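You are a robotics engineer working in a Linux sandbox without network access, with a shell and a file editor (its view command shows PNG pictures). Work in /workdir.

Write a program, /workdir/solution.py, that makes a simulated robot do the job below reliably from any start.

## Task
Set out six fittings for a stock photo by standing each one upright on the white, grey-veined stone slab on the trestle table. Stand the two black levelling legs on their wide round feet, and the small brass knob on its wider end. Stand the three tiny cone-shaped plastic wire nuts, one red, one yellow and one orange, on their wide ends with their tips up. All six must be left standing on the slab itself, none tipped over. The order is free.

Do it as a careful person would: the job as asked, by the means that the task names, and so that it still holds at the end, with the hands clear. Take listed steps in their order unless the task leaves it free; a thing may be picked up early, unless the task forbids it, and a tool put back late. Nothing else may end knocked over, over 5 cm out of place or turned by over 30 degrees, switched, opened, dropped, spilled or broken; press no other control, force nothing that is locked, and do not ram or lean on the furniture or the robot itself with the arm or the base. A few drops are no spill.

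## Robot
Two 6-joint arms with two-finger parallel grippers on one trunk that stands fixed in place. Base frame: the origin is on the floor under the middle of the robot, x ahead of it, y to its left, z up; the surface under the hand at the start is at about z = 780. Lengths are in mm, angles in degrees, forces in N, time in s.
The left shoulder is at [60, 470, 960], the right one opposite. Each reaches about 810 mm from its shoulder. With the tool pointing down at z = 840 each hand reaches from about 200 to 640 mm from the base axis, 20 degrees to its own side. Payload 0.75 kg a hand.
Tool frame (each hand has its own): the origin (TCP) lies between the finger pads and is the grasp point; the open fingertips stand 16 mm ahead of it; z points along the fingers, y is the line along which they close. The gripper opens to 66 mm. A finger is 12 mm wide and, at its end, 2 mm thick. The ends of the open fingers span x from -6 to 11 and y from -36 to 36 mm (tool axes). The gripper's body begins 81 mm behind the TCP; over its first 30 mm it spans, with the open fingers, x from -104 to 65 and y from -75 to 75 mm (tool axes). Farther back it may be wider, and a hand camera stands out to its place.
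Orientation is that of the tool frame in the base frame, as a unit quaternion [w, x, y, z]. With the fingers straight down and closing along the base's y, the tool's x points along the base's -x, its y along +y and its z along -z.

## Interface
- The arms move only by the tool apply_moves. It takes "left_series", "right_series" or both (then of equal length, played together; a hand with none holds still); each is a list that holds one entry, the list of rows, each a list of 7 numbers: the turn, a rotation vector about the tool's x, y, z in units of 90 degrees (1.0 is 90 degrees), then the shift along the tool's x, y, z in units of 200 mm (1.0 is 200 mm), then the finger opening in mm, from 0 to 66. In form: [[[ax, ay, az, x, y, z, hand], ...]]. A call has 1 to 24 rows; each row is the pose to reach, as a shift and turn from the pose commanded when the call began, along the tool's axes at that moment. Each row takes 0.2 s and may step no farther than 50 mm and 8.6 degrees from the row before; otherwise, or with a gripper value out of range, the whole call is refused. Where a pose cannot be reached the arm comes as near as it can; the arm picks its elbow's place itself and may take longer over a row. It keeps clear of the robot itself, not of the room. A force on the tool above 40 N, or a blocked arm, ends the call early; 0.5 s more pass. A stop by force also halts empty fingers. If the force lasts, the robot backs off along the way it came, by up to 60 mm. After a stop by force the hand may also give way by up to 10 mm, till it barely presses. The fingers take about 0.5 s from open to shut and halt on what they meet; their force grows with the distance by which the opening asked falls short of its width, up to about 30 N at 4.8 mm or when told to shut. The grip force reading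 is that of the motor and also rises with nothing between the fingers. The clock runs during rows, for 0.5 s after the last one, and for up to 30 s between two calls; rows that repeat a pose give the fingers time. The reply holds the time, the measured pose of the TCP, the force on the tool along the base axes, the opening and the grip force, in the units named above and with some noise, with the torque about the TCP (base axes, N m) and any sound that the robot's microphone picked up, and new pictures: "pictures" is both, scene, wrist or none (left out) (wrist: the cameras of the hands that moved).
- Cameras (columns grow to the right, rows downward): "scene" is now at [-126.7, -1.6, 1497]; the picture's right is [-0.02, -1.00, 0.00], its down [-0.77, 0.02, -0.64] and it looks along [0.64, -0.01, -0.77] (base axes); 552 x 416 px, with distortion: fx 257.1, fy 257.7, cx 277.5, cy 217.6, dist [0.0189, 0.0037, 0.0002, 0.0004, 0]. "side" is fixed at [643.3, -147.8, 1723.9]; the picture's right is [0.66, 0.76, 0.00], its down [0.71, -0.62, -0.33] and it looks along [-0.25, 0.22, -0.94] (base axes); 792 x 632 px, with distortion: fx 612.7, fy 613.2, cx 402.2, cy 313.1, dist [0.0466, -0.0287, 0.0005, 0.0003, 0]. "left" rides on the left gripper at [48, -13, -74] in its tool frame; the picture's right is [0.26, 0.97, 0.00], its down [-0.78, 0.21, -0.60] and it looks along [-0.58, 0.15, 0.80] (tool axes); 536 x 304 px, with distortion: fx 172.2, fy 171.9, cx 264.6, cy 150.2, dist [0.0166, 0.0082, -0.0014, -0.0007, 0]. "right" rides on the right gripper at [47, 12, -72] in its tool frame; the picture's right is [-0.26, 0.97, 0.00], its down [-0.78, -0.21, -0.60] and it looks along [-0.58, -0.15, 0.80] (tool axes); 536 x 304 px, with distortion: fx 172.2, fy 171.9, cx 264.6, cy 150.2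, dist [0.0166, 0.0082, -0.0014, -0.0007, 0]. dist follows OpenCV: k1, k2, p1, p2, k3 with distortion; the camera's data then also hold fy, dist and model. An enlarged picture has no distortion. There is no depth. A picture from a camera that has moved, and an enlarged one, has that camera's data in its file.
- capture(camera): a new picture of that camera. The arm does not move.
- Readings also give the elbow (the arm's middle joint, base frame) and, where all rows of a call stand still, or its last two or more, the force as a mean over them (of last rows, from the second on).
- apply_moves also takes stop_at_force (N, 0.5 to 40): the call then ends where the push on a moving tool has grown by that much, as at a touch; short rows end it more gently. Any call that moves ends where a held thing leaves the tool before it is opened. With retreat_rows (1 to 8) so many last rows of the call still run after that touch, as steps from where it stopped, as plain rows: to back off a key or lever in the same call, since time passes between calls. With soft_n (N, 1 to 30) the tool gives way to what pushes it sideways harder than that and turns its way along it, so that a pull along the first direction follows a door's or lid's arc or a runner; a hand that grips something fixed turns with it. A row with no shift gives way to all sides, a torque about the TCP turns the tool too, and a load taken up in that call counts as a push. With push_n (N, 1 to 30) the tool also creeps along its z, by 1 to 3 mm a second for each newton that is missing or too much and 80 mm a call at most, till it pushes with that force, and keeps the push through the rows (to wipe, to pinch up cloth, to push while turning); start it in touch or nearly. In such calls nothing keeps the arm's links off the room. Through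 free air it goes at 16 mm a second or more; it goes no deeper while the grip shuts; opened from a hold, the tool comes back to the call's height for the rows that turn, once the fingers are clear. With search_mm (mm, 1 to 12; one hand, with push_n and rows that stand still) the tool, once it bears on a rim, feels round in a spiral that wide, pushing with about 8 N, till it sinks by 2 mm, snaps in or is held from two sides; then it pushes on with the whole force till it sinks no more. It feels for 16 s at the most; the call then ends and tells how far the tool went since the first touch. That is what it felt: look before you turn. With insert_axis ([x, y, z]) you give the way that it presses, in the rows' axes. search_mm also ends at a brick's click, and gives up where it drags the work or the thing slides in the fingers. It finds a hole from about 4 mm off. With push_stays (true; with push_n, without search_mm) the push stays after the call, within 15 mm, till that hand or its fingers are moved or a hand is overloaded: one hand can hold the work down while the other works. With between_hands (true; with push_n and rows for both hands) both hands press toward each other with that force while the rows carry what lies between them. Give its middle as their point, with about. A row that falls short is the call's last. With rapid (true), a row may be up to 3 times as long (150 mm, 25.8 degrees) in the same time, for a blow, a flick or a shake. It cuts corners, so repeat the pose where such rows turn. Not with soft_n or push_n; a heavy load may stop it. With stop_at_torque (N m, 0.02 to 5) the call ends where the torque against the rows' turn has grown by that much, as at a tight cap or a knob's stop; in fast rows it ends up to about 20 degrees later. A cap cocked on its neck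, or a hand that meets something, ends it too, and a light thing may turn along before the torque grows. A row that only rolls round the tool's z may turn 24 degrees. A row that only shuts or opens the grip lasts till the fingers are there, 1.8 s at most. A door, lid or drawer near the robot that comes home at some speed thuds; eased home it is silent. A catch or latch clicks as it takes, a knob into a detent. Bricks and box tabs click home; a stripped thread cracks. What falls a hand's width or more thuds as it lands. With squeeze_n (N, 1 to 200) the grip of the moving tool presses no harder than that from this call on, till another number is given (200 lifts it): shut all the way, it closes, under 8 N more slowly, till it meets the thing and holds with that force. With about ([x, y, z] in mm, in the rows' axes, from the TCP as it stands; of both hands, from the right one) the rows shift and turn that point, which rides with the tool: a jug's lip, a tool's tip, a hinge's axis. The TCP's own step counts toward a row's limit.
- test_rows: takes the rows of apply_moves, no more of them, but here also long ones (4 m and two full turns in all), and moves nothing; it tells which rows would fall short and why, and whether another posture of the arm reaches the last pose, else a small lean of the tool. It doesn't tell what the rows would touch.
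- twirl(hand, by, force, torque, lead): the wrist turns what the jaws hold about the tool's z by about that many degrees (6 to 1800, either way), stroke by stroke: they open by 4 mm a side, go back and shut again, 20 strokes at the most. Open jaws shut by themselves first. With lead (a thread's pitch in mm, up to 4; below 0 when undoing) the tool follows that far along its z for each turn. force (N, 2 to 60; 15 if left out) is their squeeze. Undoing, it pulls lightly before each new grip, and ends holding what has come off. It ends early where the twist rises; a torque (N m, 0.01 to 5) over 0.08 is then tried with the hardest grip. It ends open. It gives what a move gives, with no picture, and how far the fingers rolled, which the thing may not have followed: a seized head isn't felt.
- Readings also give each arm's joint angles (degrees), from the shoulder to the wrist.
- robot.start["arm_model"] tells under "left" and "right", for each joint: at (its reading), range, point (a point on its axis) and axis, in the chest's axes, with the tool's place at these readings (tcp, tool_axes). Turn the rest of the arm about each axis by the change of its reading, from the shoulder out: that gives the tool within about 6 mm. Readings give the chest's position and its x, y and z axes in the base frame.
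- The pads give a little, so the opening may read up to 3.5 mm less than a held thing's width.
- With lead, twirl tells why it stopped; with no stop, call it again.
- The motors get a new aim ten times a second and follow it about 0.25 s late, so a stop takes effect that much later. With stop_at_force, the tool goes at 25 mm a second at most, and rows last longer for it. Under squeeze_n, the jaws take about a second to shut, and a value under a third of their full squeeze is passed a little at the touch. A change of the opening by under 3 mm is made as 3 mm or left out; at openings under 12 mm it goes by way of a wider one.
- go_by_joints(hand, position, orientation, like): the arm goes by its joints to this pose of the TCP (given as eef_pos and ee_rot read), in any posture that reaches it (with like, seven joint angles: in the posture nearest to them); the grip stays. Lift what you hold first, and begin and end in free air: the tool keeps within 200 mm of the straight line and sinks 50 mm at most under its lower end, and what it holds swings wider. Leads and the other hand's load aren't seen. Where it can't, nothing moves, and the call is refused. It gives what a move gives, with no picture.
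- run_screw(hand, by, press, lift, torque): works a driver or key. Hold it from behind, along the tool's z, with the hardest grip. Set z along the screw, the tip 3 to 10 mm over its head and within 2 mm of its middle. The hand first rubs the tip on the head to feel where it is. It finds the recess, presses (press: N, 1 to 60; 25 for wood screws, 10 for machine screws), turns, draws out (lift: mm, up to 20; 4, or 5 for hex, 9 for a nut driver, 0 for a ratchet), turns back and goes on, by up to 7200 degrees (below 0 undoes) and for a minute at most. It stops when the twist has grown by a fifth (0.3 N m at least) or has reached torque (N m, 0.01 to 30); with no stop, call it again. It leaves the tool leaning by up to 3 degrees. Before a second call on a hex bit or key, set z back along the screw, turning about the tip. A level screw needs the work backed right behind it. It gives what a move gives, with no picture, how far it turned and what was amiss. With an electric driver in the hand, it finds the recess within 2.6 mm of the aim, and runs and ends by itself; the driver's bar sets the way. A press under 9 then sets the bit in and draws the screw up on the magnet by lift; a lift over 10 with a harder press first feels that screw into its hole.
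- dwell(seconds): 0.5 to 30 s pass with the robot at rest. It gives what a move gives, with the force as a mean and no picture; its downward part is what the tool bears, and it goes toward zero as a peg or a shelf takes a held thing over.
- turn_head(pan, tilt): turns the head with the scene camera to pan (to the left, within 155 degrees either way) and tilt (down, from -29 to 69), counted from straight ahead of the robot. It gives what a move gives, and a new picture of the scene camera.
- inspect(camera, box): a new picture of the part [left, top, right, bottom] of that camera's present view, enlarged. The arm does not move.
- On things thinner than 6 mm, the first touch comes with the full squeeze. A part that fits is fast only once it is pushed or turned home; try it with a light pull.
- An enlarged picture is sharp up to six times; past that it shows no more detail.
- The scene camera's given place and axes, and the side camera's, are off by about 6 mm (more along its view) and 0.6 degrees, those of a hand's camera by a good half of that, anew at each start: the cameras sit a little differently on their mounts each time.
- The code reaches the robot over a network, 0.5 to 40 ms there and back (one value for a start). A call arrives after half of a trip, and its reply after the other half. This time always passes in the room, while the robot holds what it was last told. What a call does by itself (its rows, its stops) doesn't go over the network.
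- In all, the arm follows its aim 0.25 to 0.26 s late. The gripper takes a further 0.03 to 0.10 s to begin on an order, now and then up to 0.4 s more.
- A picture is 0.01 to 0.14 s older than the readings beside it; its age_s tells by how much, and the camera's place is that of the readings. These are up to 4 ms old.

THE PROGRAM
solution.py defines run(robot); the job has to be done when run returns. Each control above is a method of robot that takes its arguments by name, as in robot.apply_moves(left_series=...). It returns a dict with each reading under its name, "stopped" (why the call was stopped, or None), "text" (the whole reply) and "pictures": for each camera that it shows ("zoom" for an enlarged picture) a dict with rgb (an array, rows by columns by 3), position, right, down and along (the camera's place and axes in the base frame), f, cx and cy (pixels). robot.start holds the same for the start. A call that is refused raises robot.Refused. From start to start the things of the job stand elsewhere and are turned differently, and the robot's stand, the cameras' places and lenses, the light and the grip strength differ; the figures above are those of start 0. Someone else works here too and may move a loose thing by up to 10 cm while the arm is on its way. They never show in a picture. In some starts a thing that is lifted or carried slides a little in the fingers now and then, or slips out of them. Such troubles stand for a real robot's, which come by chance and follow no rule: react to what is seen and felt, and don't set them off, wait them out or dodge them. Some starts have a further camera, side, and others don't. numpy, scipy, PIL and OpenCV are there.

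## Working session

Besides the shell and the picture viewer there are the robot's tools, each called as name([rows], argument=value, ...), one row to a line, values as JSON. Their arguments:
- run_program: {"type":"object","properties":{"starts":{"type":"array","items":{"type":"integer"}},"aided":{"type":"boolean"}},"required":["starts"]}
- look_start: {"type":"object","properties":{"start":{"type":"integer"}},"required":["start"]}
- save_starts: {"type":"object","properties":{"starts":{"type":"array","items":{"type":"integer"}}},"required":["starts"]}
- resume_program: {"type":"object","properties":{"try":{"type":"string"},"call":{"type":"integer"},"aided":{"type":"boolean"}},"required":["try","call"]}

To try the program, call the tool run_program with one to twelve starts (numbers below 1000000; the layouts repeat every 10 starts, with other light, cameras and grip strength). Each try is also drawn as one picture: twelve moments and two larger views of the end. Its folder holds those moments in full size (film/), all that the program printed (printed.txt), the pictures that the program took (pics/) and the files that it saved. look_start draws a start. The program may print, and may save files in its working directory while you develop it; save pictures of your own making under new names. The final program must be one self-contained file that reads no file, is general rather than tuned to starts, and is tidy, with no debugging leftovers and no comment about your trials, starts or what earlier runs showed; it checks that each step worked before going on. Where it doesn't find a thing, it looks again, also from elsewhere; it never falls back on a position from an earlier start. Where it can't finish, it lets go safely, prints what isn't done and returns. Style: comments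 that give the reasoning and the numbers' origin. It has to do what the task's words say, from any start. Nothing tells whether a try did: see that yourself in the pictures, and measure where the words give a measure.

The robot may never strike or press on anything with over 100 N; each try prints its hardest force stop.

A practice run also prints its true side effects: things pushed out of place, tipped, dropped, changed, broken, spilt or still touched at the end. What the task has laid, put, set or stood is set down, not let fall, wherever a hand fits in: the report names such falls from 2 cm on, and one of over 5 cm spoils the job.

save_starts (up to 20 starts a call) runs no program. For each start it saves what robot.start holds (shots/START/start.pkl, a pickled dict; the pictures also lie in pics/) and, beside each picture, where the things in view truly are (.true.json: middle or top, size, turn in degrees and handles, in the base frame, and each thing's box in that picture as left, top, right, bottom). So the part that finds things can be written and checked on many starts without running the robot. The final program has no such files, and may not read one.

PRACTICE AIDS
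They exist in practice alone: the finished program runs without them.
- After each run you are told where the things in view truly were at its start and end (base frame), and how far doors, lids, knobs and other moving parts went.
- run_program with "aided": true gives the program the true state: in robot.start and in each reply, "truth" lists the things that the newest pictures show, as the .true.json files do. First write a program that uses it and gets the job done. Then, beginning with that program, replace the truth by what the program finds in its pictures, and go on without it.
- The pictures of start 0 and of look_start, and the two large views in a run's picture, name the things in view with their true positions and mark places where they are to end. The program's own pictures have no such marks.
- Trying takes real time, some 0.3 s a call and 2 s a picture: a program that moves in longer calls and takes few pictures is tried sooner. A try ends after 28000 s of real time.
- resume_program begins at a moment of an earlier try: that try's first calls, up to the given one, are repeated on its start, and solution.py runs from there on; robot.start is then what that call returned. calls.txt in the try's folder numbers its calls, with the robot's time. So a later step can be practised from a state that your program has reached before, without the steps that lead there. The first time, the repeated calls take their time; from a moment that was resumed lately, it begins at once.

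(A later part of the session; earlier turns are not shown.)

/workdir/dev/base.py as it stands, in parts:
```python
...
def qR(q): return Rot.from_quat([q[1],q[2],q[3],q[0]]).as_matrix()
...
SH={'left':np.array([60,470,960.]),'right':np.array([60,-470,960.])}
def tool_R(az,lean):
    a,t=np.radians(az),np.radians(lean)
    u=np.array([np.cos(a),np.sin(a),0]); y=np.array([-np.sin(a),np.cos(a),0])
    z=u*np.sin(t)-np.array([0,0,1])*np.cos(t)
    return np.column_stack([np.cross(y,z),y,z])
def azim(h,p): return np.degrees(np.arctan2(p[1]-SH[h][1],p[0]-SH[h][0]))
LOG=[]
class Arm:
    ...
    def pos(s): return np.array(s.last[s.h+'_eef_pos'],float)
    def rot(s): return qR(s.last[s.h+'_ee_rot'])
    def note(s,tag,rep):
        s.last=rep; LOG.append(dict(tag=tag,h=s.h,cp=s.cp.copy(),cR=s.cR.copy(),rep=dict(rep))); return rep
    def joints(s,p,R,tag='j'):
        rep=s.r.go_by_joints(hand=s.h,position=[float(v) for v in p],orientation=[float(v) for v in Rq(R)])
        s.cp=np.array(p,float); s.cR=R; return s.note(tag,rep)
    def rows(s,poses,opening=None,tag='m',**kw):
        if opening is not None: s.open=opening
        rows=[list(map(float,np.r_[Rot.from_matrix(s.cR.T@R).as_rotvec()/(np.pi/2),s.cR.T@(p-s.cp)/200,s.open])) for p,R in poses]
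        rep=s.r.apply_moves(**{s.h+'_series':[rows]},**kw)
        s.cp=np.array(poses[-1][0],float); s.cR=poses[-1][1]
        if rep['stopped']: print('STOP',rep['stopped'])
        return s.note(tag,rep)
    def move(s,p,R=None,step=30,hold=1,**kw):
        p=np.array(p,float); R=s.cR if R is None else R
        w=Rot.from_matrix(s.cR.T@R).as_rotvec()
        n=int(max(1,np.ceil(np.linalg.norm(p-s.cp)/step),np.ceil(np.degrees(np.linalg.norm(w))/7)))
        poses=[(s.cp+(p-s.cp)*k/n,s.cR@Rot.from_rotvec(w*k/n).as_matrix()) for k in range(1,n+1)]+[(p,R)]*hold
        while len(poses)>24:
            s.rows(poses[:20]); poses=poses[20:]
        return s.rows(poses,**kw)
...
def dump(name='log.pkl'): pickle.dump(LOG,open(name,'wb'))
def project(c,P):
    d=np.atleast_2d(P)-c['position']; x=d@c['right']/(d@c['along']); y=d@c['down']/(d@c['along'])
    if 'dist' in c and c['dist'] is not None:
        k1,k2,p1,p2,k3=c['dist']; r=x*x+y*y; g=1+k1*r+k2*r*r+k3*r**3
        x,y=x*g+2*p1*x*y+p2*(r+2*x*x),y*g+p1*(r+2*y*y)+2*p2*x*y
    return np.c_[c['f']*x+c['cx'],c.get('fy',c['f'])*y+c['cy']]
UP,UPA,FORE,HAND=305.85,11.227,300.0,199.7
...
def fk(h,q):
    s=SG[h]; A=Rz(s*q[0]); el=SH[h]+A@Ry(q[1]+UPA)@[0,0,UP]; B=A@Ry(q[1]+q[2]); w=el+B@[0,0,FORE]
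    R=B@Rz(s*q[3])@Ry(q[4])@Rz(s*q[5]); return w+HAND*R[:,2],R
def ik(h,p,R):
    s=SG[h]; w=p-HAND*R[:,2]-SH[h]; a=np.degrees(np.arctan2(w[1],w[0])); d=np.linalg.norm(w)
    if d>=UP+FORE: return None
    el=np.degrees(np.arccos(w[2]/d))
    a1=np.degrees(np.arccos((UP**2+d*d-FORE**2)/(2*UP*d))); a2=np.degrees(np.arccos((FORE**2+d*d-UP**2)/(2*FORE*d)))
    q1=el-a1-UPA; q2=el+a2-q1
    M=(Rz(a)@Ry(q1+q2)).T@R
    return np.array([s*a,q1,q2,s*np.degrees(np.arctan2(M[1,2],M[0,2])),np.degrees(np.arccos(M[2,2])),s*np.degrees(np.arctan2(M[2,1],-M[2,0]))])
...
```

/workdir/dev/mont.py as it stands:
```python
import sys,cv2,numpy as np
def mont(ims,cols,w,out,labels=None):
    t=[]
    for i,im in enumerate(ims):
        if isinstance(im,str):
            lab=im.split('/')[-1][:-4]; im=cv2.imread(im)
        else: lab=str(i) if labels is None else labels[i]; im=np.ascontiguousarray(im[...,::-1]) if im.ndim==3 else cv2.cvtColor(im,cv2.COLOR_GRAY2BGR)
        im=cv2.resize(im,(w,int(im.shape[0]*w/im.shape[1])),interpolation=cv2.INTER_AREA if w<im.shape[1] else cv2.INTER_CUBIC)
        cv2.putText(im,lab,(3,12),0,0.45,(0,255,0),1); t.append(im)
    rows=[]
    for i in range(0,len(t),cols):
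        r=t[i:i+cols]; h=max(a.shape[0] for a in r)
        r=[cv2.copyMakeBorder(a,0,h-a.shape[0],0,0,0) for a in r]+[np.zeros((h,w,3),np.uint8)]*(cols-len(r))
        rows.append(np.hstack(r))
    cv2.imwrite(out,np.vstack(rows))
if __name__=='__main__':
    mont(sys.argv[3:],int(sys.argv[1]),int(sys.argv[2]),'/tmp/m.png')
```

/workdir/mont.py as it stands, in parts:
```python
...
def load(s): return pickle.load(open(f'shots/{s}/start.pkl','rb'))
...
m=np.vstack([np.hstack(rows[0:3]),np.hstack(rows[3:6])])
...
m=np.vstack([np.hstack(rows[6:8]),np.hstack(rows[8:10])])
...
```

```bash
cd /workdir; cat >> dev/base.py <<'E'
def sag(q):
    a,b,c=np.sin(np.radians([q[1]+UPA,q[1]+q[2],q[1]+q[2]+q[4]]))
    return np.array([-0.03,-1.365*a-0.396*b-0.451*c,-0.673*b+0.642*c,0,-0.45*c,0.1]),np.array([0.15,0.585+0.908*a,0.42,0.22,0.38,0.25])
class Servo(Arm):
    def q(s): return ik(s.h,s.pos(),s.rot())
    def play(s,qs,**kw):
        poses=[]; p0,R0=s.cp,s.cR
        for q in qs:
            p,R=fk(s.h,q); w=Rot.from_matrix(R0.T@R).as_rotvec()
            n=int(max(1,np.ceil(np.linalg.norm(p-p0)/48),np.ceil(np.degrees(np.linalg.norm(w))/8.3)))
            poses+=[(p0+(p-p0)*k/n,R0@Rot.from_rotvec(w*k/n).as_matrix()) for k in range(1,n+1)]; p0,R0=p,R
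        while len(poses)>24: s.rows(poses[:24]); poses=poses[24:]
        return s.rows(poses,**kw)
    def glide(s,P,R,step=20,rest=True,**kw):
        p0,R0=s.pos(),s.rot(); P=np.array(P,float); w=Rot.from_matrix(R0.T@R).as_rotvec()
        n=int(max(1,np.ceil(np.linalg.norm(P-p0)/step),np.ceil(np.degrees(np.linalg.norm(w))/5)))
        qp=s.q(); qs=[]
        for k in range(1,n+1):
            q=ik(s.h,p0+(P-p0)*k/n,R0@Rot.from_rotvec(w*k/n).as_matrix()); m,b=sag(q)
            qs.append(q+m+b*np.clip((q-qp)/0.05,-1,1)); qp=q
        qs+=[qs[-1]]+([q+m] if rest else [])
        s.goal=(P,R)
        return s.play(qs,**kw)
E
cat dev/base.py > solution.py; cat >> solution.py <<'E'
def run(robot):
    A={h:Servo(robot,h) for h in ('left','right')}
    T=robot.start['truth']; rng=np.random.default_rng(0)
    park={h:fk(h,[-10,-15,100,0,70,0]) for h in A}
    for h in A: A[h].joints(*park[h],tag='park')
    def zoom(a,P,half,tag):
        c=robot.start['pictures'][a.h]; R0=qR(robot.start[a.h+'_ee_rot']); p0=np.array(robot.start[a.h+'_eef_pos'])
        u,v=project(c,p0+R0@P)[0]
        rep=robot.inspect(camera=a.h,box=[int(u-half*1.76),int(v-half),int(u+half*1.76),int(v+half)])
        LOG.append(dict(tag=tag,h=a.h,rep=dict(rep),state=dict(a.last)))
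    for h,s in (('right',-1),('left',1)):
        a=A[h]
        P=np.array([420,s*100,960.]); a.joints(P,tool_R(azim(h,P),0))
        for o in (66,40,14,0,66):
            a.move(a.cp,opening=o,hold=4,pictures='wrist',tag='open'); 
            zoom(a,[0,0,10],45,'tips')
            if o==66:
                zoom(a,[0,33,10],25,'tip'); zoom(a,[0,-33,10],25,'tip')
        for k in range(14):
            P=np.array([rng.uniform(330,600),s*rng.uniform(-30,250),rng.uniform(930,980)]); lean=rng.uniform(10,40)
            R=tool_R(azim(h,P),lean); q=ik(h,P,R)
            if q is None or q[2]<25 or q[4]<10: continue
            a.glide(P,R,tag='big'); e=[a.pos()-P]; LOG[-1]['goal']=(P,R)
            for d in ([0,0,-20],[0,0,-8],rng.uniform(-4,4,3),[0,0,0],[0,0,0]):
                P=P+d; R=tool_R(azim(h,P),lean); a.glide(P,R,step=8,tag='small'); e.append(a.pos()-P); LOG[-1]['goal']=(P,R)
            a.note('dwell',robot.dwell(seconds=3)); e.append(a.pos()-P)
            print(h,*[np.round(x,1) for x in e])
        a.glide(a.pos()*[1,1,0]+[0,0,980],a.rot())
        for t in T:
            if 'size' not in t or not any(w in t['name'] for w in ('nut','knob','leg')): continue
            c=np.array(t['centre'])
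            if (h=='left')!=('leg' in t['name'] or 'red' in t['name']): continue
            u=np.r_[c[:2]-SH[h][:2],0]; u/=np.linalg.norm(u); R=tool_R(azim(h,c),30)
            if ik(h,np.r_[c[:2],t['foot_top_z'][1]+90],R)[4]<8: continue
            a.glide(np.r_[c[:2],980],R)
            for dz in (70,30):
                a.glide(np.r_[c[:2],t['foot_top_z'][1]+dz],R,step=12,pictures='wrist',tag='obj'); LOG[-1]['thing']=t
                zoom(a,a.rot().T@(c-a.pos()),26 if 'leg' not in t['name'] else 65,'objz'); LOG[-1]['thing']=t
            a.glide(np.r_[c[:2],980],R)
        a.joints(*park[h],tag='park')
    dump()
E
```

```text
(no output)
```

run_program(starts=[3,16], aided=true)

```text
start 3: the program crashed; ended at 371 s after 238 calls; force stops 0; side effects: none; picture: runs/004_start3/film.png
truly, at the start (base frame, mm): levelling leg middle [434.0, 77.0, 825.0], turned 59.0 degrees; quartz sample slab middle [663.0, 97.0, 790.0], turned 92.0 degrees; levelling leg middle [419.0, 275.0, 825.0], turned 160.0 degrees; brass cabinet knob middle [563.0, -219.0, 794.0], turned 3.0 degrees; red wire nut middle [325.0, 38.0, 792.0], turned -16.0 degrees; yellow wire nut middle [438.0, -120.0, 792.0], turned 13.0 degrees; orange wire nut middle [324.0, -103.0, 792.0], turned -116.0 degrees; safety nose middle [519.0, 536.0, 810.0], slid to -0.0 (shut 0.0, open 6.0); spare strip of brads middle [700.0, 350.0, 782.0], turned -180.0 degrees; magazine slide middle [390.0, 569.0, 816.0], slid to 0.0 (shut 0.0, open 125.0); strip of brads middle [419.0, 570.0, 810.0], turned 90.0 degrees; nailer magazine middle [409.0, 569.0, 795.0], slid to -0.0 (shut 0.0, open 0.0); magazine catch middle [324.0, 581.0, 816.0], turned to -0.0 degrees (shut 0.0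, open 90.0)
truly, at the end (base frame, mm): levelling leg middle [434.0, 77.0, 825.0], turned 59.0 degrees; quartz sample slab middle [663.0, 97.0, 790.0], turned 92.0 degrees; levelling leg middle [419.0, 275.0, 825.0], turned 160.0 degrees; brass cabinet knob middle [563.0, -219.0, 794.0], turned 3.0 degrees; red wire nut middle [325.0, 38.0, 792.0], turned -16.0 degrees; yellow wire nut middle [438.0, -120.0, 792.0], turned 13.0 degrees; orange wire nut middle [324.0, -103.0, 792.0], turned -116.0 degrees; spare strip of brads middle [700.0, 350.0, 782.0], turned -180.0 degrees; orbit sander battery latch middle [874.0, 121.0, 898.0], turned to 0.0 degrees (shut 0.0, open 22.0)
truly, parts that move: safety nose slides from 0 (shut) to 6 (open) mm: -0 at the start, -0 to -0 on the way, -0 at the end; magazine slide slides from 0 (shut) to 125 (open) mm: 0 at the start, 0 to 0 on the way, 0 at the end; nailer magazine slides from 0 (shut) to 0 (open) mm: -0 at the start, -0 to -0 on the way, -0 at the end; magazine catch turns from 0 (shut) to 90 (open) degrees: -0 at the start, -0 to -0 on the way, -0 at the end; air coupler lock sleeve turns from 0 (shut) to 60 (open) degrees: 0 at the start, 0 to 0 on the way, 0 at the end; nailer trigger slides from 0 (shut) to 6 (open) mm: -0 at the start, -0 to -0 on the way, -0 at the end; orbit sander battery latch turns from 0 (shut) to 22 (open) degrees: 0 at the start, 0 to 0 on the way, 0 at the end
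] [-0.2 -0.5  0.9] [ 0.7 -0.4 -1.7] [ 0.8 -0.1 -1.5] [-0.5 -0.3 -2. ] [-0.7 -0.5 -2.1]
left [ 0.5  0.7 -1.1] [ 1.3  0.7 -0.1] [1.  1.  0.1] [-0.4  0.9  1.9] [0.5 0.4 2. ] [0.3 0.4 2.2] [ 0.1 -0.   2.4]
left [-0.1  0.  -3.7] [-0.6  1.  -0.6] [0.3 0.2 0.1] [-1.  -0.3 -0.2] [-0.5 -0.1  0.1] [ 0.  -0.1  0.7] [-0.2  0.1  0.3]
left [ 0.5  2.2 -4.5] [-0.4  0.1  0.1] [-0.9  1.4 -1.3] [ 0.5  0.2 -2. ] [-0.5 -0.4 -2. ] [-0.9 -0.3 -2.1] [-0.8 -0.3 -1.9]
left [-0.3  1.4  1.6] [-0.5  1.1  0.1] [-0.2  0.4  0.8] [-0.2  0.8 -1.2] [-0.   0.1 -0.1] [-0.1 -0.3  0.1] [ 0.1 -0.3  0.3]
left [0.6 0.  1.4] [1.4 0.  1. ] [ 1.7 -0.2  1.3] [ 1.2  0.2 -1.4] [ 0.7  0.6 -1.3] [ 1.2 -1.1  1.2] [ 1.2 -0.9  1.3]
left [ 0.4 -1.6 -3.1] [ 0.2 -0.2  0.4] [-0.8  0.9  0.7] [-1.4  0.1  1.1] [ 1.1 -0.4  0.2] [-0.8 -0.6 -0.5] [-0.4 -0.5 -0.1]
left [-0.3 -1.2 -0.8] [-0.4 -1.4 -0.5] [-0.2  0.5  0.3] [0.4 1.4 1.1] [1.4 0.6 1.7] [-1.   0.6 -0.2] [-0.9  0.3  0.1]
left [ 0.7  2.  -2.5] [ 0.4  1.  -0.1] [0.1 0.4 0.1] [ 1.1  0.1 -1.9] [ 0.5  0.  -1.8] [ 0.3  0.4 -1.8] [ 0.3  0.3 -1.6]
left [ 0.2  0.9 -0.8] [0.6 0.6 0.5] [-1.2  1.3 -0.5] [ 0.5  1.3 -2.5] [-0.1  0.6 -1.9] [ 0.2  0.5 -1.5] [ 0.1  0.6 -1.1]
left [ 0.3 -0.8 -3.2] [ 1.  -0.6  0.1] [-1.2  0.3  0.5] [-0.3  0.4 -2.5] [ 0.5 -0.2 -2.3] [ 0.7  0.2 -1.8] [ 0.3  0.2 -2. ]
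left [ 0.7 -0.3  3.2] [ 0.2 -0.2  1.3] [-0.5 -0.5  2.8] [ 1.4 -1.  -1.5] [ 0.4 -0.2 -1.8] [ 0.2 -0.7 -2.1] [ 0.3 -0.7 -1.5]
left [ 0.1  0.  -2.8] [0.5 0.3 1.2] [-0.6  0.   1.7] [ 0.6 -0.1  2.3] [-1.5  1.3 -1.9] [ 0.4 -0.2 -0.4] [ 0.4 -0.3 -0.1]
left [-0.  -0.8  1.1] [-0.3 -1.6  0.6] [1.4 0.  0.1] [ 0.2 -0.8  0.2] [ 0.8 -0.3  0.1] [ 0.1  0.5 -0.2] [0.2 0.4 0.1]
Traceback (most recent call last):
  File "solution.py", line 126, in run
    zoom(a,a.rot().T@(c-a.pos()),26 if 'leg' not in t['name'] else 65,'objz'); LOG[-1]['thing']=t
    ~~~~^^^^^^^^^^^^^^^^^^^^^^^^^^^^^^^^^^^^^^^^^^^^^^^^^^^^^^^^^^^^^^^^^^^^^
  File "solution.py", line 97, in zoom
    rep=robot.inspect(camera=a.h,box=[int(u-half*1.76),int(v-half),int(u+half*1.76),int(v+half)])
Refused: -51 is not a number from 0 to 304

start 16: the program crashed; ended at 377 s after 238 calls; force stops 0; side effects: none; picture: runs/004_start16/film.png
truly, at the start (base frame, mm): levelling leg middle [438.0, 57.0, 825.0], turned -155.0 degrees; quartz sample slab middle [640.0, 64.0, 790.0], turned 90.0 degrees; levelling leg middle [421.0, 347.0, 825.0], turned 160.0 degrees; brass cabinet knob middle [645.0, -202.0, 794.0], turned -70.0 degrees; red wire nut middle [470.0, -62.0, 792.0], turned -30.0 degrees; yellow wire nut middle [393.0, -181.0, 792.0], turned -48.0 degrees; orange wire nut middle [504.0, -12.0, 792.0], turned 12.0 degrees
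truly, at the end (base frame, mm): levelling leg middle [438.0, 57.0, 825.0], turned -155.0 degrees; quartz sample slab middle [640.0, 64.0, 790.0], turned 90.0 degrees; levelling leg middle [421.0, 347.0, 825.0], turned 160.0 degrees; brass cabinet knob middle [645.0, -202.0, 794.0], turned -70.0 degrees; red wire nut middle [470.0, -62.0, 792.0], turned -30.0 degrees; yellow wire nut middle [393.0, -181.0, 792.0], turned -48.0 degrees; orange wire nut middle [504.0, -12.0, 792.0], turned 12.0 degrees; spare strip of brads middle [700.0, 364.0, 782.0], turned -180.0 degrees
truly, parts that move: magazine slide slides from 0 (shut) to 125 (open) mm: 0 at the start, 0 to 0 on the way, 0 at the end; safety nose slides from 0 (shut) to 6 (open) mm: -0 at the start, -0 to -0 on the way, -0 at the end; magazine catch turns from 0 (shut) to 90 (open) degrees: -0 at the start, -0 to -0 on the way, -0 at the end; nailer magazine slides from 0 (shut) to 0 (open) mm: -0 at the start, -0 to -0 on the way, -0 at the end; air coupler lock sleeve turns from 0 (shut) to 60 (open) degrees: 0 at the start, 0 to 0 on the way, 0 at the end; nailer trigger slides from 0 (shut) to 6 (open) mm: -0 at the start, -0 to -0 on the way, -0 at the end; orbit sander battery latch turns from 0 (shut) to 22 (open) degrees: 0 at the start, 0 to 0 on the way, 0 at the end; orbit sander switch turns from -25 (shut) to 25 (open) degrees: -25 at the start, -25 to -25 on the way, -25 at the end
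 -0.4 -1.4] [ 0.8 -0.5 -0.3] [ 0.3 -0.6 -0.4] [-0.1 -0.8 -0.8]
left [ 0.2  0.4 -0.2] [-0.2  0.2  0.2] [ 0.6 -0.3  0.1] [-0.1  0.4  1. ] [ 0.9 -0.   2. ] [-1.1  0.7 -0.9] [-0.9  0.6 -0.4]
left [ 1.  -0.1 -2.9] [-0.7  0.3 -0.3] [0.6 0.3 0.9] [-1.5  0.7 -0.3] [-0.6  0.1  0.4] [-0.3 -0.3  0.6] [-0.3 -0.1  0.6]
left [-0.3  1.9 -3.5] [ 0.1 -0.3  1. ] [-1.   0.1 -0.6] [-0.7  0.1 -2.2] [-0.1  0.9 -2. ] [-0.5  0.5 -1.8] [-0.5  0.5 -1.7]
left [-0.1  1.8  1.3] [0.1 1.4 0.7] [-0.2  0.   0.1] [-0.   1.  -1.9] [-0.9  0.3 -1.1] [ 0.7 -0.2 -0.3] [ 0.5 -0.2 -0.1]
left [-0.5  0.8  0.5] [-0.1  1.2  0.1] [0.4 0.  0.5] [-0.1  0.8 -2.1] [ 0.5 -0.1 -0.5] [-0.7  0.4 -1.4] [-0.4  0.4 -1. ]
left [-0.5 -0.7 -3.6] [ 0.3 -0.7  0.8] [ 0.4 -0.4  0.9] [0.4 1.6 0.3] [ 0.5  0.7 -0. ] [ 0.7  0.5 -0.5] [ 0.4  0.8 -0.3]
left [-0.1  0.4 -0.1] [ 0.9 -0.2  0.7] [-1.3  0.2 -0.3] [-0.6 -0.2  0.9] [-0.1 -0.1  0.4] [-0.5  0.4 -0.2] [-0.   0.4  0.7]
left [ 0.1 -0.  -2.1] [-0.8  0.4 -0.2] [-0.3  0.7  0.5] [ 0.5 -0.8 -0.9] [ 0.3  1.  -1.3] [-0.4 -0.4 -1.1] [-0.1 -0.4 -0.6]
left [-0.6 -0.2  0.2] [-0.7  0.4 -0. ] [-0.7  0.4  0.3] [-1.2  1.4 -2.4] [-0.7 -0.4 -0.7] [-0.4 -0.1 -0.4] [-0.5 -0.1 -0.4]
left [ 0.2 -0.6 -1.9] [ 0.2  0.1 -0.7] [ 0.2 -0.6  0.6] [ 0.1 -0.2 -2.9] [ 0.3 -0.4 -1.6] [-0.3 -0.5 -1.8] [-0.1 -0.9 -1.1]
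left [0.3 0.2 2.4] [-0.2  0.1  0.7] [ 1.6 -0.6  0.9] [ 0.5 -1.1 -1.8] [ 0.   0.6 -1.2] [-0.1 -0.2 -0.3] [ 0.1 -0.3  0.2]
left [ 0.9 -0.5 -1.5] [ 0.5 -0.6  0.5] [-0.   0.1  0.4] [-1.1 -1.5  0.4] [-0.7 -0.8  0.3] [-0.3 -0.8  0.5] [-0.2 -0.7  0.7]
left [-0.3  0.1  1.4] [-0.2 -0.1  0.6] [ 0.8 -0.7  0.2] [-0.5 -0.1 -0.4] [ 0.3 -0.4  0.3] [-0.2 -0.4  0.2] [ 0.3 -0.5  0.8]
Traceback (most recent call last):
  File "solution.py", line 126, in run
    zoom(a,a.rot().T@(c-a.pos()),26 if 'leg' not in t['name'] else 65,'objz'); LOG[-1]['thing']=t
    ~~~~^^^^^^^^^^^^^^^^^^^^^^^^^^^^^^^^^^^^^^^^^^^^^^^^^^^^^^^^^^^^^^^^^^^^^
  File "solution.py", line 97, in zoom
    rep=robot.inspect(camera=a.h,box=[int(u-half*1.76),int(v-half),int(u+half*1.76),int(v+half)])
Refused: -52 is not a number from 0 to 304
```

```bash
cd /workdir/runs/004_start3; ls pics/*.png | xargs -n1 basename | tr '\n' ' '; cd pics; python3 ../../../dev/mont.py 3 536 $(ls *zoom.png | head -6) $(ls *zoom.png | sed -n 10,13p) $(ls ../../004_start16/pics/*zoom.png | sed -n '10,11p')
```

```text
000_left.png 000_right.png 000_scene.png 000_side.png 005_right.png 006_zoom.png 007_zoom.png 008_zoom.png 009_right.png 010_zoom.png 011_right.png 012_zoom.png 013_right.png 015_zoom.png 016_right.png 017_zoom.png 018_zoom.png 019_zoom.png 136_right.png 138_zoom.png 139_right.png 140_zoom.png 143_right.png 145_zoom.png 146_right.png 147_zoom.png 150_right.png 151_zoom.png 152_right.png 154_zoom.png 158_left.png 159_zoom.png 160_zoom.png 161_zoom.png 162_left.png 163_zoom.png 164_left.png 166_zoom.png 167_left.png 168_zoom.png 169_left.png 170_zoom.png 171_zoom.png 172_zoom.png 276_left.png 
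```

View /tmp/m.png

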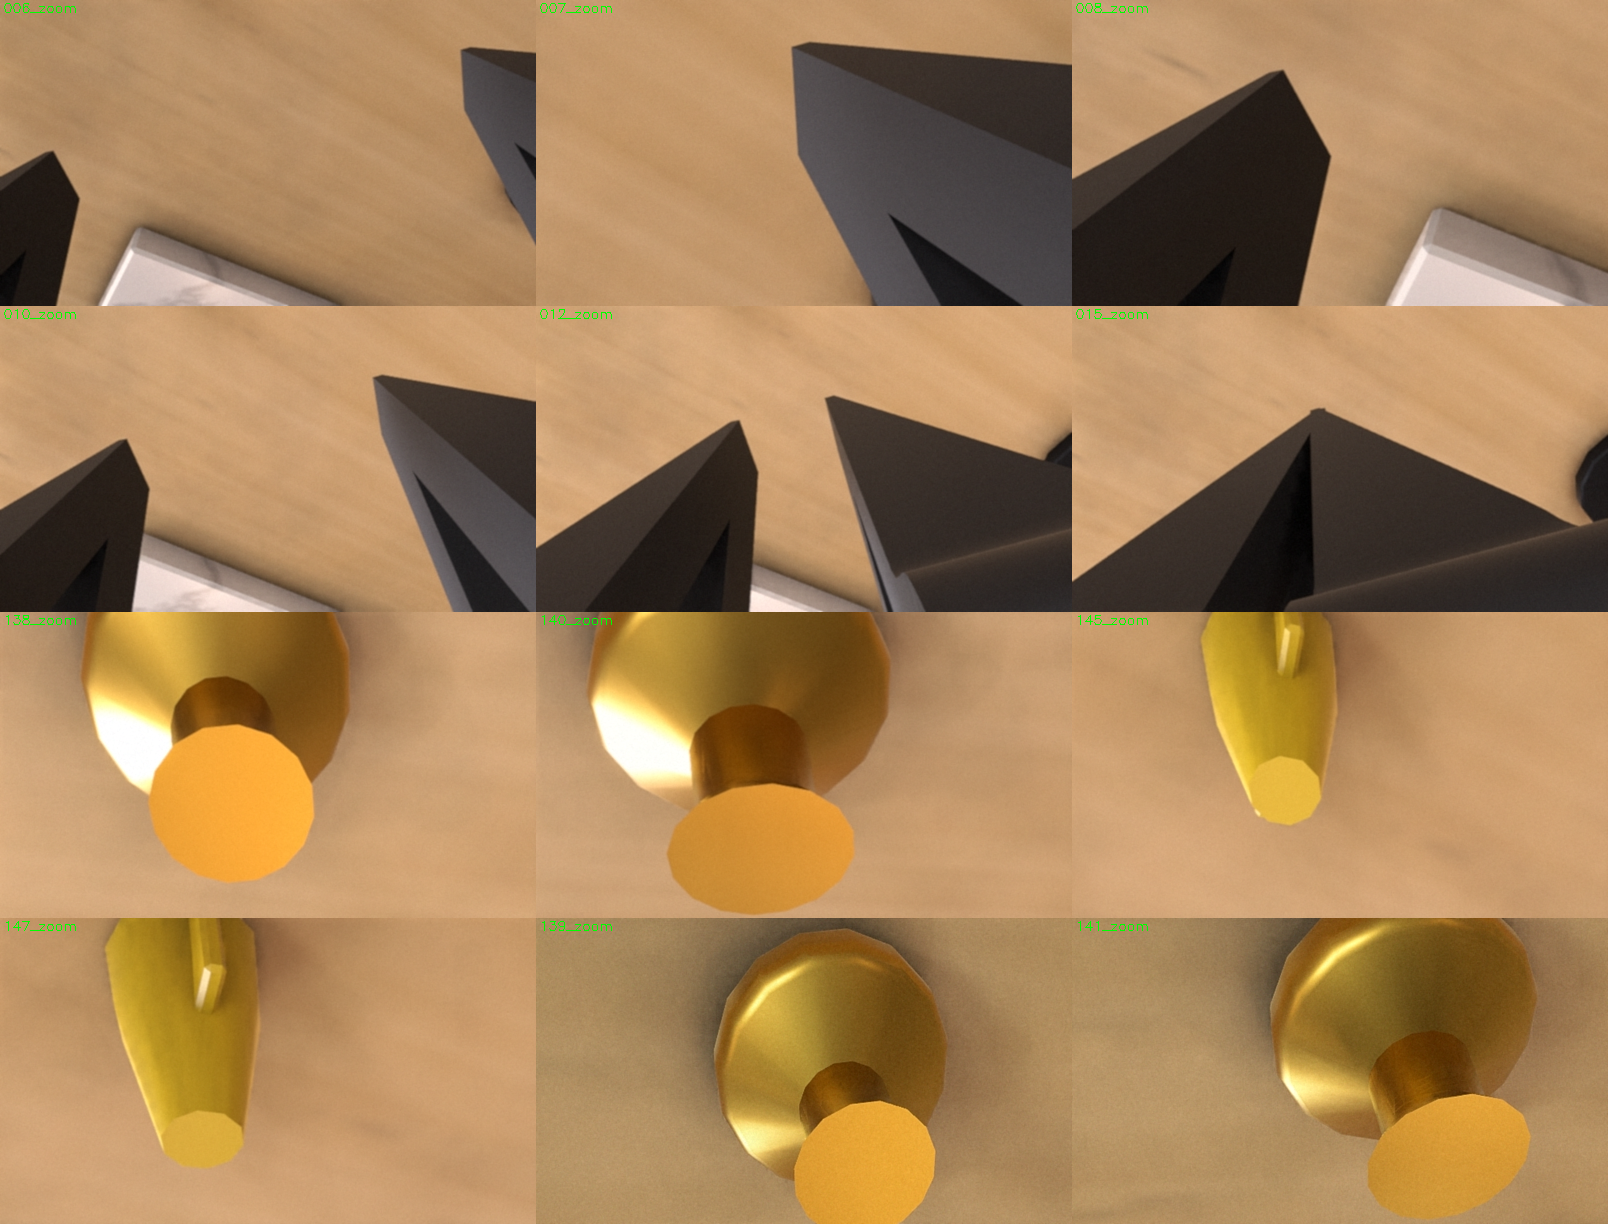

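```bash
cd /workdir; cat dev/base.py > solution.py; cat >> solution.py <<'E'
def run(robot):
    A={h:Servo(robot,h) for h in ('left','right')}
    T=robot.start['truth']
    park={h:fk(h,[-10,-15,100,0,70,0]) for h in A}
    for h in A: A[h].joints(*park[h],tag='park')
    def zoom(a,P,half,tag):
        c=robot.start['pictures'][a.h]; R0=qR(robot.start[a.h+'_ee_rot']); p0=np.array(robot.start[a.h+'_eef_pos'])
        u,v=project(c,p0+R0@P)[0]; u=np.clip(u,half*1.76,536-half*1.76); v=np.clip(v,half,304-half)
        rep=robot.inspect(camera=a.h,box=[int(u-half*1.76),int(v-half),int(u+half*1.76),int(v+half)])
        LOG.append(dict(tag=tag,h=a.h,rep=dict(rep),state=dict(a.last)))
    for h,s in (('right',-1),('left',1)):
        a=A[h]
        P=np.array([420,s*100,960.]); a.joints(P,tool_R(azim(h,P),0))
        for o in (66,40,14):
            a.move(a.cp,opening=o,hold=4,tag='open'); 
            zoom(a,[0,0,3],55,'tips')
        a.move(a.cp,opening=66,hold=4,tag='open',pictures='wrist')
        for t in T:
            if 'size' not in t or not any(w in t['name'] for w in ('nut','knob','leg')): continue
            c=np.array(t['centre'])
            if (h=='left')!=('leg' in t['name'] or 'red' in t['name']): continue
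            leg='leg' in t['name']
            u=np.r_[c[:2]-SH[h][:2],0]; u/=np.linalg.norm(u); R=tool_R(azim(h,c),25)
            q=ik(h,np.r_[c[:2],t['foot_top_z'][1]+90],R)
            if q is None or q[4]<8: continue
            others=[np.array(o['centre']) for o in T if o is not t and 'leg' in o['name']]
            if any(np.linalg.norm((o-c+u*70)[:2])<150 for o in others): continue
            a.glide(np.r_[c[:2],980],R)
            for back,dz in ((20,60),(20,25),(60,25),(60,-20) if leg else (0,25)):
                a.glide(np.r_[c[:2],t['foot_top_z'][1]+dz]-u*back,R,step=12,tag='obj'); LOG[-1]['thing']=t
                zoom(a,a.rot().T@(c-a.pos()),40 if not leg else 100,'objz'); LOG[-1]['thing']=t
            a.glide(np.r_[a.pos()[:2],980],R)
        a.joints(*park[h],tag='park')
    dump()
E
```

```text
(no output)
```

run_program(starts=[0,12,25,37], aided=true)

```text
start 0: the program ran to its end; ended at 92 s after 70 calls; force stops 0; side effects: none; picture: runs/005_start0/film.png
truly, at the start (base frame, mm): levelling leg middle [432.0, 266.0, 825.0], turned 84.0 degrees; quartz sample slab middle [613.0, 82.0, 790.0], turned -83.0 degrees; levelling leg middle [638.0, 380.0, 825.0], turned -98.0 degrees; brass cabinet knob middle [525.0, -192.0, 794.0], turned -102.0 degrees; red wire nut middle [463.0, 133.0, 792.0], turned 146.0 degrees; yellow wire nut middle [435.0, 20.0, 792.0], turned -162.0 degrees; orange wire nut middle [427.0, -58.0, 792.0], turned 23.0 degrees; magazine slide middle [390.0, 569.0, 816.0], slid to 0.0 (shut 0.0, open 125.0); safety nose middle [519.0, 536.0, 810.0], slid to -0.0 (shut 0.0, open 6.0); strip of brads middle [419.0, 570.0, 810.0], turned 90.0 degrees; magazine catch middle [324.0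, 581.0, 816.0], turned to -0.0 degrees (shut 0.0, open 90.0); nailer magazine middle [410.0, 569.0, 795.0], slid to -0.0 (shut 0.0, open 0.0)
truly, at the end (base frame, mm): levelling leg middle [432.0, 266.0, 825.0], turned 84.0 degrees; quartz sample slab middle [613.0, 82.0, 790.0], turned -83.0 degrees; levelling leg middle [638.0, 380.0, 825.0], turned -98.0 degrees; brass cabinet knob middle [525.0, -192.0, 794.0], turned -102.0 degrees; red wire nut middle [463.0, 133.0, 792.0], turned 146.0 degrees; yellow wire nut middle [435.0, 20.0, 792.0], turned -162.0 degrees; orange wire nut middle [427.0, -58.0, 792.0], turned 23.0 degrees; magazine slide middle [390.0, 569.0, 816.0], slid to 0.0 (shut 0.0, open 125.0); magazine catch middle [324.0, 581.0, 816.0], turned to -0.0 degrees (shut 0.0, open 90.0); safety nose middle [519.0, 536.0, 810.0], slid to -0.0 (shut 0.0, open 6.0); air hose coupler middle [348.0, 700.0, 854.0], turned -90.0 degrees; nailer magazine middle [410.0, 569.0, 795.0], slid to -0.0 (shut 0.0, open 0.0); air coupler lock sleeve middle [348.0, 700.0, 853.0], turned to 0.0 degrees (shut 0.0, open 60.0); nailer trigger middle [466.0, 660.0, 809.0], slid to -0.0 (shut 0.0, open 6.0); brad nailer middle [439.0, 638.0, 808.0], turned -90.0 degrees
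truly, parts that move: magazine slide slides from 0 (shut) to 125 (open) mm: 0 at the start, 0 to 0 on the way, 0 at the end; safety nose slides from 0 (shut) to 6 (open) mm: -0 at the start, -0 to -0 on the way, -0 at the end; magazine catch turns from 0 (shut) to 90 (open) degrees: -0 at the start, -0 to -0 on the way, -0 at the end; nailer magazine slides from 0 (shut) to 0 (open) mm: -0 at the start, -0 to -0 on the way, -0 at the end; air coupler lock sleeve turns from 0 (shut) to 60 (open) degrees: 0 at the start, 0 to 0 on the way, 0 at the end; nailer trigger slides from 0 (shut) to 6 (open) mm: -0 at the start, -0 to -0 on the way, -0 at the end; orbit sander switch turns from -25 (shut) to 25 (open) degrees: -25 at the start, -25 to -25 on the way, -25 at the end; orbit sander battery latch turns from 0 (shut) to 22 (open) degrees: 0 at the start, 0 to 0 on the way, 0 at the end

start 12: the program ran to its end; ended at 65 s after 50 calls; force stops 0; side effects: none; picture: runs/005_start12/film.png
truly, at the start (base frame, mm): levelling leg middle [359.0, 257.0, 825.0], turned 26.0 degrees; quartz sample slab middle [640.0, 60.0, 790.0], turned 90.0 degrees; levelling leg middle [422.0, 356.0, 825.0], turned -153.0 degrees; brass cabinet knob middle [457.0, -225.0, 794.0], turned -100.0 degrees; red wire nut middle [513.0, 195.0, 792.0], turned 48.0 degrees; yellow wire nut middle [555.0, -193.0, 792.0], turned 138.0 degrees; orange wire nut middle [335.0, -53.0, 792.0], turned -56.0 degrees
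truly, at the end (base frame, mm): levelling leg middle [359.0, 257.0, 825.0], turned 26.0 degrees; quartz sample slab middle [640.0, 60.0, 790.0], turned 90.0 degrees; levelling leg middle [422.0, 356.0, 825.0], turned -153.0 degrees; brass cabinet knob middle [457.0, -225.0, 794.0], turned -100.0 degrees; red wire nut middle [513.0, 195.0, 792.0], turned 48.0 degrees; yellow wire nut middle [555.0, -193.0, 792.0], turned 138.0 degrees; orange wire nut middle [335.0, -53.0, 792.0], turned -56.0 degrees; magazine slide middle [390.0, 619.0, 816.0], slid to 0.0 (shut 0.0, open 125.0); magazine catch middle [324.0, 631.0, 816.0], turned to -0.0 degrees (shut 0.0, open 90.0); nailer magazine middle [410.0, 619.0, 795.0], slid to -0.0 (shut 0.0, open 0.0); air hose coupler middle [348.0, 750.0, 854.0], turned -90.0 degrees; air coupler lock sleeve middle [348.0, 750.0, 853.0], turned to 0.0 degrees (shut 0.0, open 60.0); nailer trigger middle [466.0, 710.0, 809.0], slid to -0.0 (shut 0.0, open 6.0); brad nailer middle [439.0, 688.0, 808.0], turned -90.0 degrees
truly, parts that move: magazine slide slides from 0 (shut) to 125 (open) mm: 0 at the start, 0 to 0 on the way, 0 at the end; magazine catch turns from 0 (shut) to 90 (open) degrees: -0 at the start, -0 to -0 on the way, -0 at the end; nailer magazine slides from 0 (shut) to 0 (open) mm: -0 at the start, -0 to -0 on the way, -0 at the end; air coupler lock sleeve turns from 0 (shut) to 60 (open) degrees: 0 at the start, 0 to 0 on the way, 0 at the end; nailer trigger slides from 0 (shut) to 6 (open) mm: -0 at the start, -0 to -0 on the way, -0 at the end

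start 25: the program ran to its end; ended at 78 s after 60 calls; force stops 0; side effects: none; picture: runs/005_start25/film.png
truly, at the start (base frame, mm): levelling leg middle [493.0, 318.0, 825.0], turned 101.0 degrees; quartz sample slab middle [640.0, 182.0, 790.0], turned 90.0 degrees; levelling leg middle [349.0, 380.0, 825.0], turned 102.0 degrees; brass cabinet knob middle [505.0, -103.0, 794.0], turned -12.0 degrees; red wire nut middle [369.0, 233.0, 792.0], turned -111.0 degrees; yellow wire nut middle [356.0, 26.0, 792.0], turned -132.0 degrees; orange wire nut middle [311.0, 62.0, 792.0], turned -49.0 degrees; safety nose middle [519.0, 586.0, 810.0], slid to -0.0 (shut 0.0, open 6.0); magazine slide middle [390.0, 619.0, 816.0], slid to 0.0 (shut 0.0, open 125.0); strip of brads middle [419.0, 620.0, 810.0], turned 90.0 degrees; nailer magazine middle [410.0, 619.0, 795.0], slid to -0.0 (shut 0.0, open 0.0); magazine catch middle [324.0, 631.0, 816.0], turned to -0.0 degrees (shut 0.0, open 90.0); spare strip of brads middle [700.0, 482.0, 782.0], turned -180.0 degrees; nailer trigger middle [466.0, 710.0, 809.0], slid to -0.0 (shut 0.0, open 6.0); brad nailer middle [439.0, 688.0, 808.0], turned -90.0 degrees; air hose coupler middle [348.0, 750.0, 854.0], turned -90.0 degrees
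truly, at the end (base frame, mm): levelling leg middle [493.0, 318.0, 825.0], turned 101.0 degrees; quartz sample slab middle [640.0, 182.0, 790.0], turned 90.0 degrees; levelling leg middle [349.0, 380.0, 825.0], turned 102.0 degrees; brass cabinet knob middle [505.0, -103.0, 794.0], turned -12.0 degrees; red wire nut middle [369.0, 233.0, 792.0], turned -111.0 degrees; yellow wire nut middle [356.0, 26.0, 792.0], turned -132.0 degrees; orange wire nut middle [311.0, 62.0, 792.0], turned -49.0 degrees; magazine slide middle [390.0, 619.0, 816.0], slid to 0.0 (shut 0.0, open 125.0); safety nose middle [519.0, 586.0, 810.0], slid to -0.0 (shut 0.0, open 6.0); magazine catch middle [324.0, 631.0, 816.0], turned to -0.0 degrees (shut 0.0, open 90.0); nailer magazine middle [410.0, 619.0, 795.0], slid to -0.0 (shut 0.0, open 0.0); air hose coupler middle [348.0, 750.0, 854.0], turned -90.0 degrees; air coupler lock sleeve middle [348.0, 750.0, 853.0], turned to 0.0 degrees (shut 0.0, open 60.0); nailer trigger middle [466.0, 710.0, 809.0], slid to -0.0 (shut 0.0, open 6.0); brad nailer middle [439.0, 688.0, 808.0], turned -90.0 degrees; spare strip of brads middle [700.0, 482.0, 782.0], turned -180.0 degrees
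truly, parts that move: safety nose slides from 0 (shut) to 6 (open) mm: -0 at the start, -0 to -0 on the way, -0 at the end; magazine slide slides from 0 (shut) to 125 (open) mm: 0 at the start, 0 to 0 on the way, 0 at the end; nailer magazine slides from 0 (shut) to 0 (open) mm: -0 at the start, -0 to -0 on the way, -0 at the end; magazine catch turns from 0 (shut) to 90 (open) degrees: -0 at the start, -0 to -0 on the way, -0 at the end; nailer trigger slides from 0 (shut) to 6 (open) mm: -0 at the start, -0 to -0 on the way, -0 at the end; air coupler lock sleeve turns from 0 (shut) to 60 (open) degrees: 0 at the start, 0 to 0 on the way, 0 at the end

start 37: the program ran to its end; ended at 91 s after 70 calls; force stops 0; side effects: none; picture: runs/005_start37/film.png
truly, at the start (base frame, mm): levelling leg middle [372.0, 230.0, 825.0], turned 49.0 degrees; quartz sample slab middle [588.0, 97.0, 790.0], turned 85.0 degrees; levelling leg middle [438.0, 455.0, 825.0], turned 107.0 degrees; brass cabinet knob middle [554.0, -188.0, 794.0], turned 157.0 degrees; red wire nut middle [422.0, 120.0, 792.0], turned 16.0 degrees; yellow wire nut middle [449.0, -143.0, 792.0], turned 28.0 degrees; orange wire nut middle [324.0, 71.0, 792.0], turned -176.0 degrees; magazine slide middle [390.0, 569.0, 816.0], slid to 0.0 (shut 0.0, open 125.0); strip of brads middle [419.0, 570.0, 810.0], turned 90.0 degrees; magazine catch middle [324.0, 581.0, 816.0], turned to -0.0 degrees (shut 0.0, open 90.0); safety nose middle [519.0, 536.0, 810.0], slid to -0.0 (shut 0.0, open 6.0); nailer magazine middle [409.0, 569.0, 795.0], slid to -0.0 (shut 0.0, open 0.0); spare strip of brads middle [652.0, 400.0, 782.0], turned -180.0 degrees
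truly, at the end (base frame, mm): levelling leg middle [372.0, 230.0, 825.0], turned 49.0 degrees; quartz sample slab middle [588.0, 97.0, 790.0], turned 85.0 degrees; levelling leg middle [438.0, 455.0, 825.0], turned 107.0 degrees; brass cabinet knob middle [554.0, -188.0, 794.0], turned 157.0 degrees; red wire nut middle [422.0, 120.0, 792.0], turned 16.0 degrees; yellow wire nut middle [449.0, -143.0, 792.0], turned 28.0 degrees; orange wire nut middle [324.0, 71.0, 792.0], turned -176.0 degrees; magazine slide middle [390.0, 569.0, 816.0], slid to 0.0 (shut 0.0, open 125.0); strip of brads middle [419.0, 570.0, 810.0], turned 90.0 degrees; magazine catch middle [324.0, 581.0, 816.0], turned to -0.0 degrees (shut 0.0, open 90.0); air hose coupler middle [348.0, 700.0, 854.0], turned -90.0 degrees; air coupler lock sleeve middle [348.0, 700.0, 853.0], turned to 0.0 degrees (shut 0.0, open 60.0); nailer magazine middle [409.0, 569.0, 795.0], slid to -0.0 (shut 0.0, open 0.0); safety nose middle [519.0, 536.0, 810.0], slid to -0.0 (shut 0.0, open 6.0); nailer trigger middle [466.0, 660.0, 809.0], slid to -0.0 (shut 0.0, open 6.0); brad nailer middle [439.0, 638.0, 808.0], turned -90.0 degrees
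truly, parts that move: magazine slide slides from 0 (shut) to 125 (open) mm: 0 at the start, 0 to 0 on the way, 0 at the end; magazine catch turns from 0 (shut) to 90 (open) degrees: -0 at the start, -0 to -0 on the way, -0 at the end; safety nose slides from 0 (shut) to 6 (open) mm: -0 at the start, -0 to -0 on the way, -0 at the end; nailer magazine slides from 0 (shut) to 0 (open) mm: -0 at the start, -0 to -0 on the way, -0 at the end; air coupler lock sleeve turns from 0 (shut) to 60 (open) degrees: 0 at the start, 0 to 0 on the way, 0 at the end; nailer trigger slides from 0 (shut) to 6 (open) mm: -0 at the start, -0 to -0 on the way, -0 at the end
```

```bash
cd /workdir; cat > /tmp/t.py <<'E'
import sys; sys.path.insert(0,'dev')
from base import *
from mont import mont
ims=[]
for s in (0,37):
  L=pickle.load(open(f'runs/005_start{s}/log.pkl','rb'))
  E=[e for e in L if e['tag']=='objz']
  for i,e in enumerate(E):
    if i%4>=2 and (s==0 or 'leg' in e['thing']['name']): ims.append(e['rep']['pictures']['zoom']['rgb'])
mont(ims[:12],3,536,'/tmp/m.png')
E
python3 /tmp/t.py
```

```text
(no output)
```

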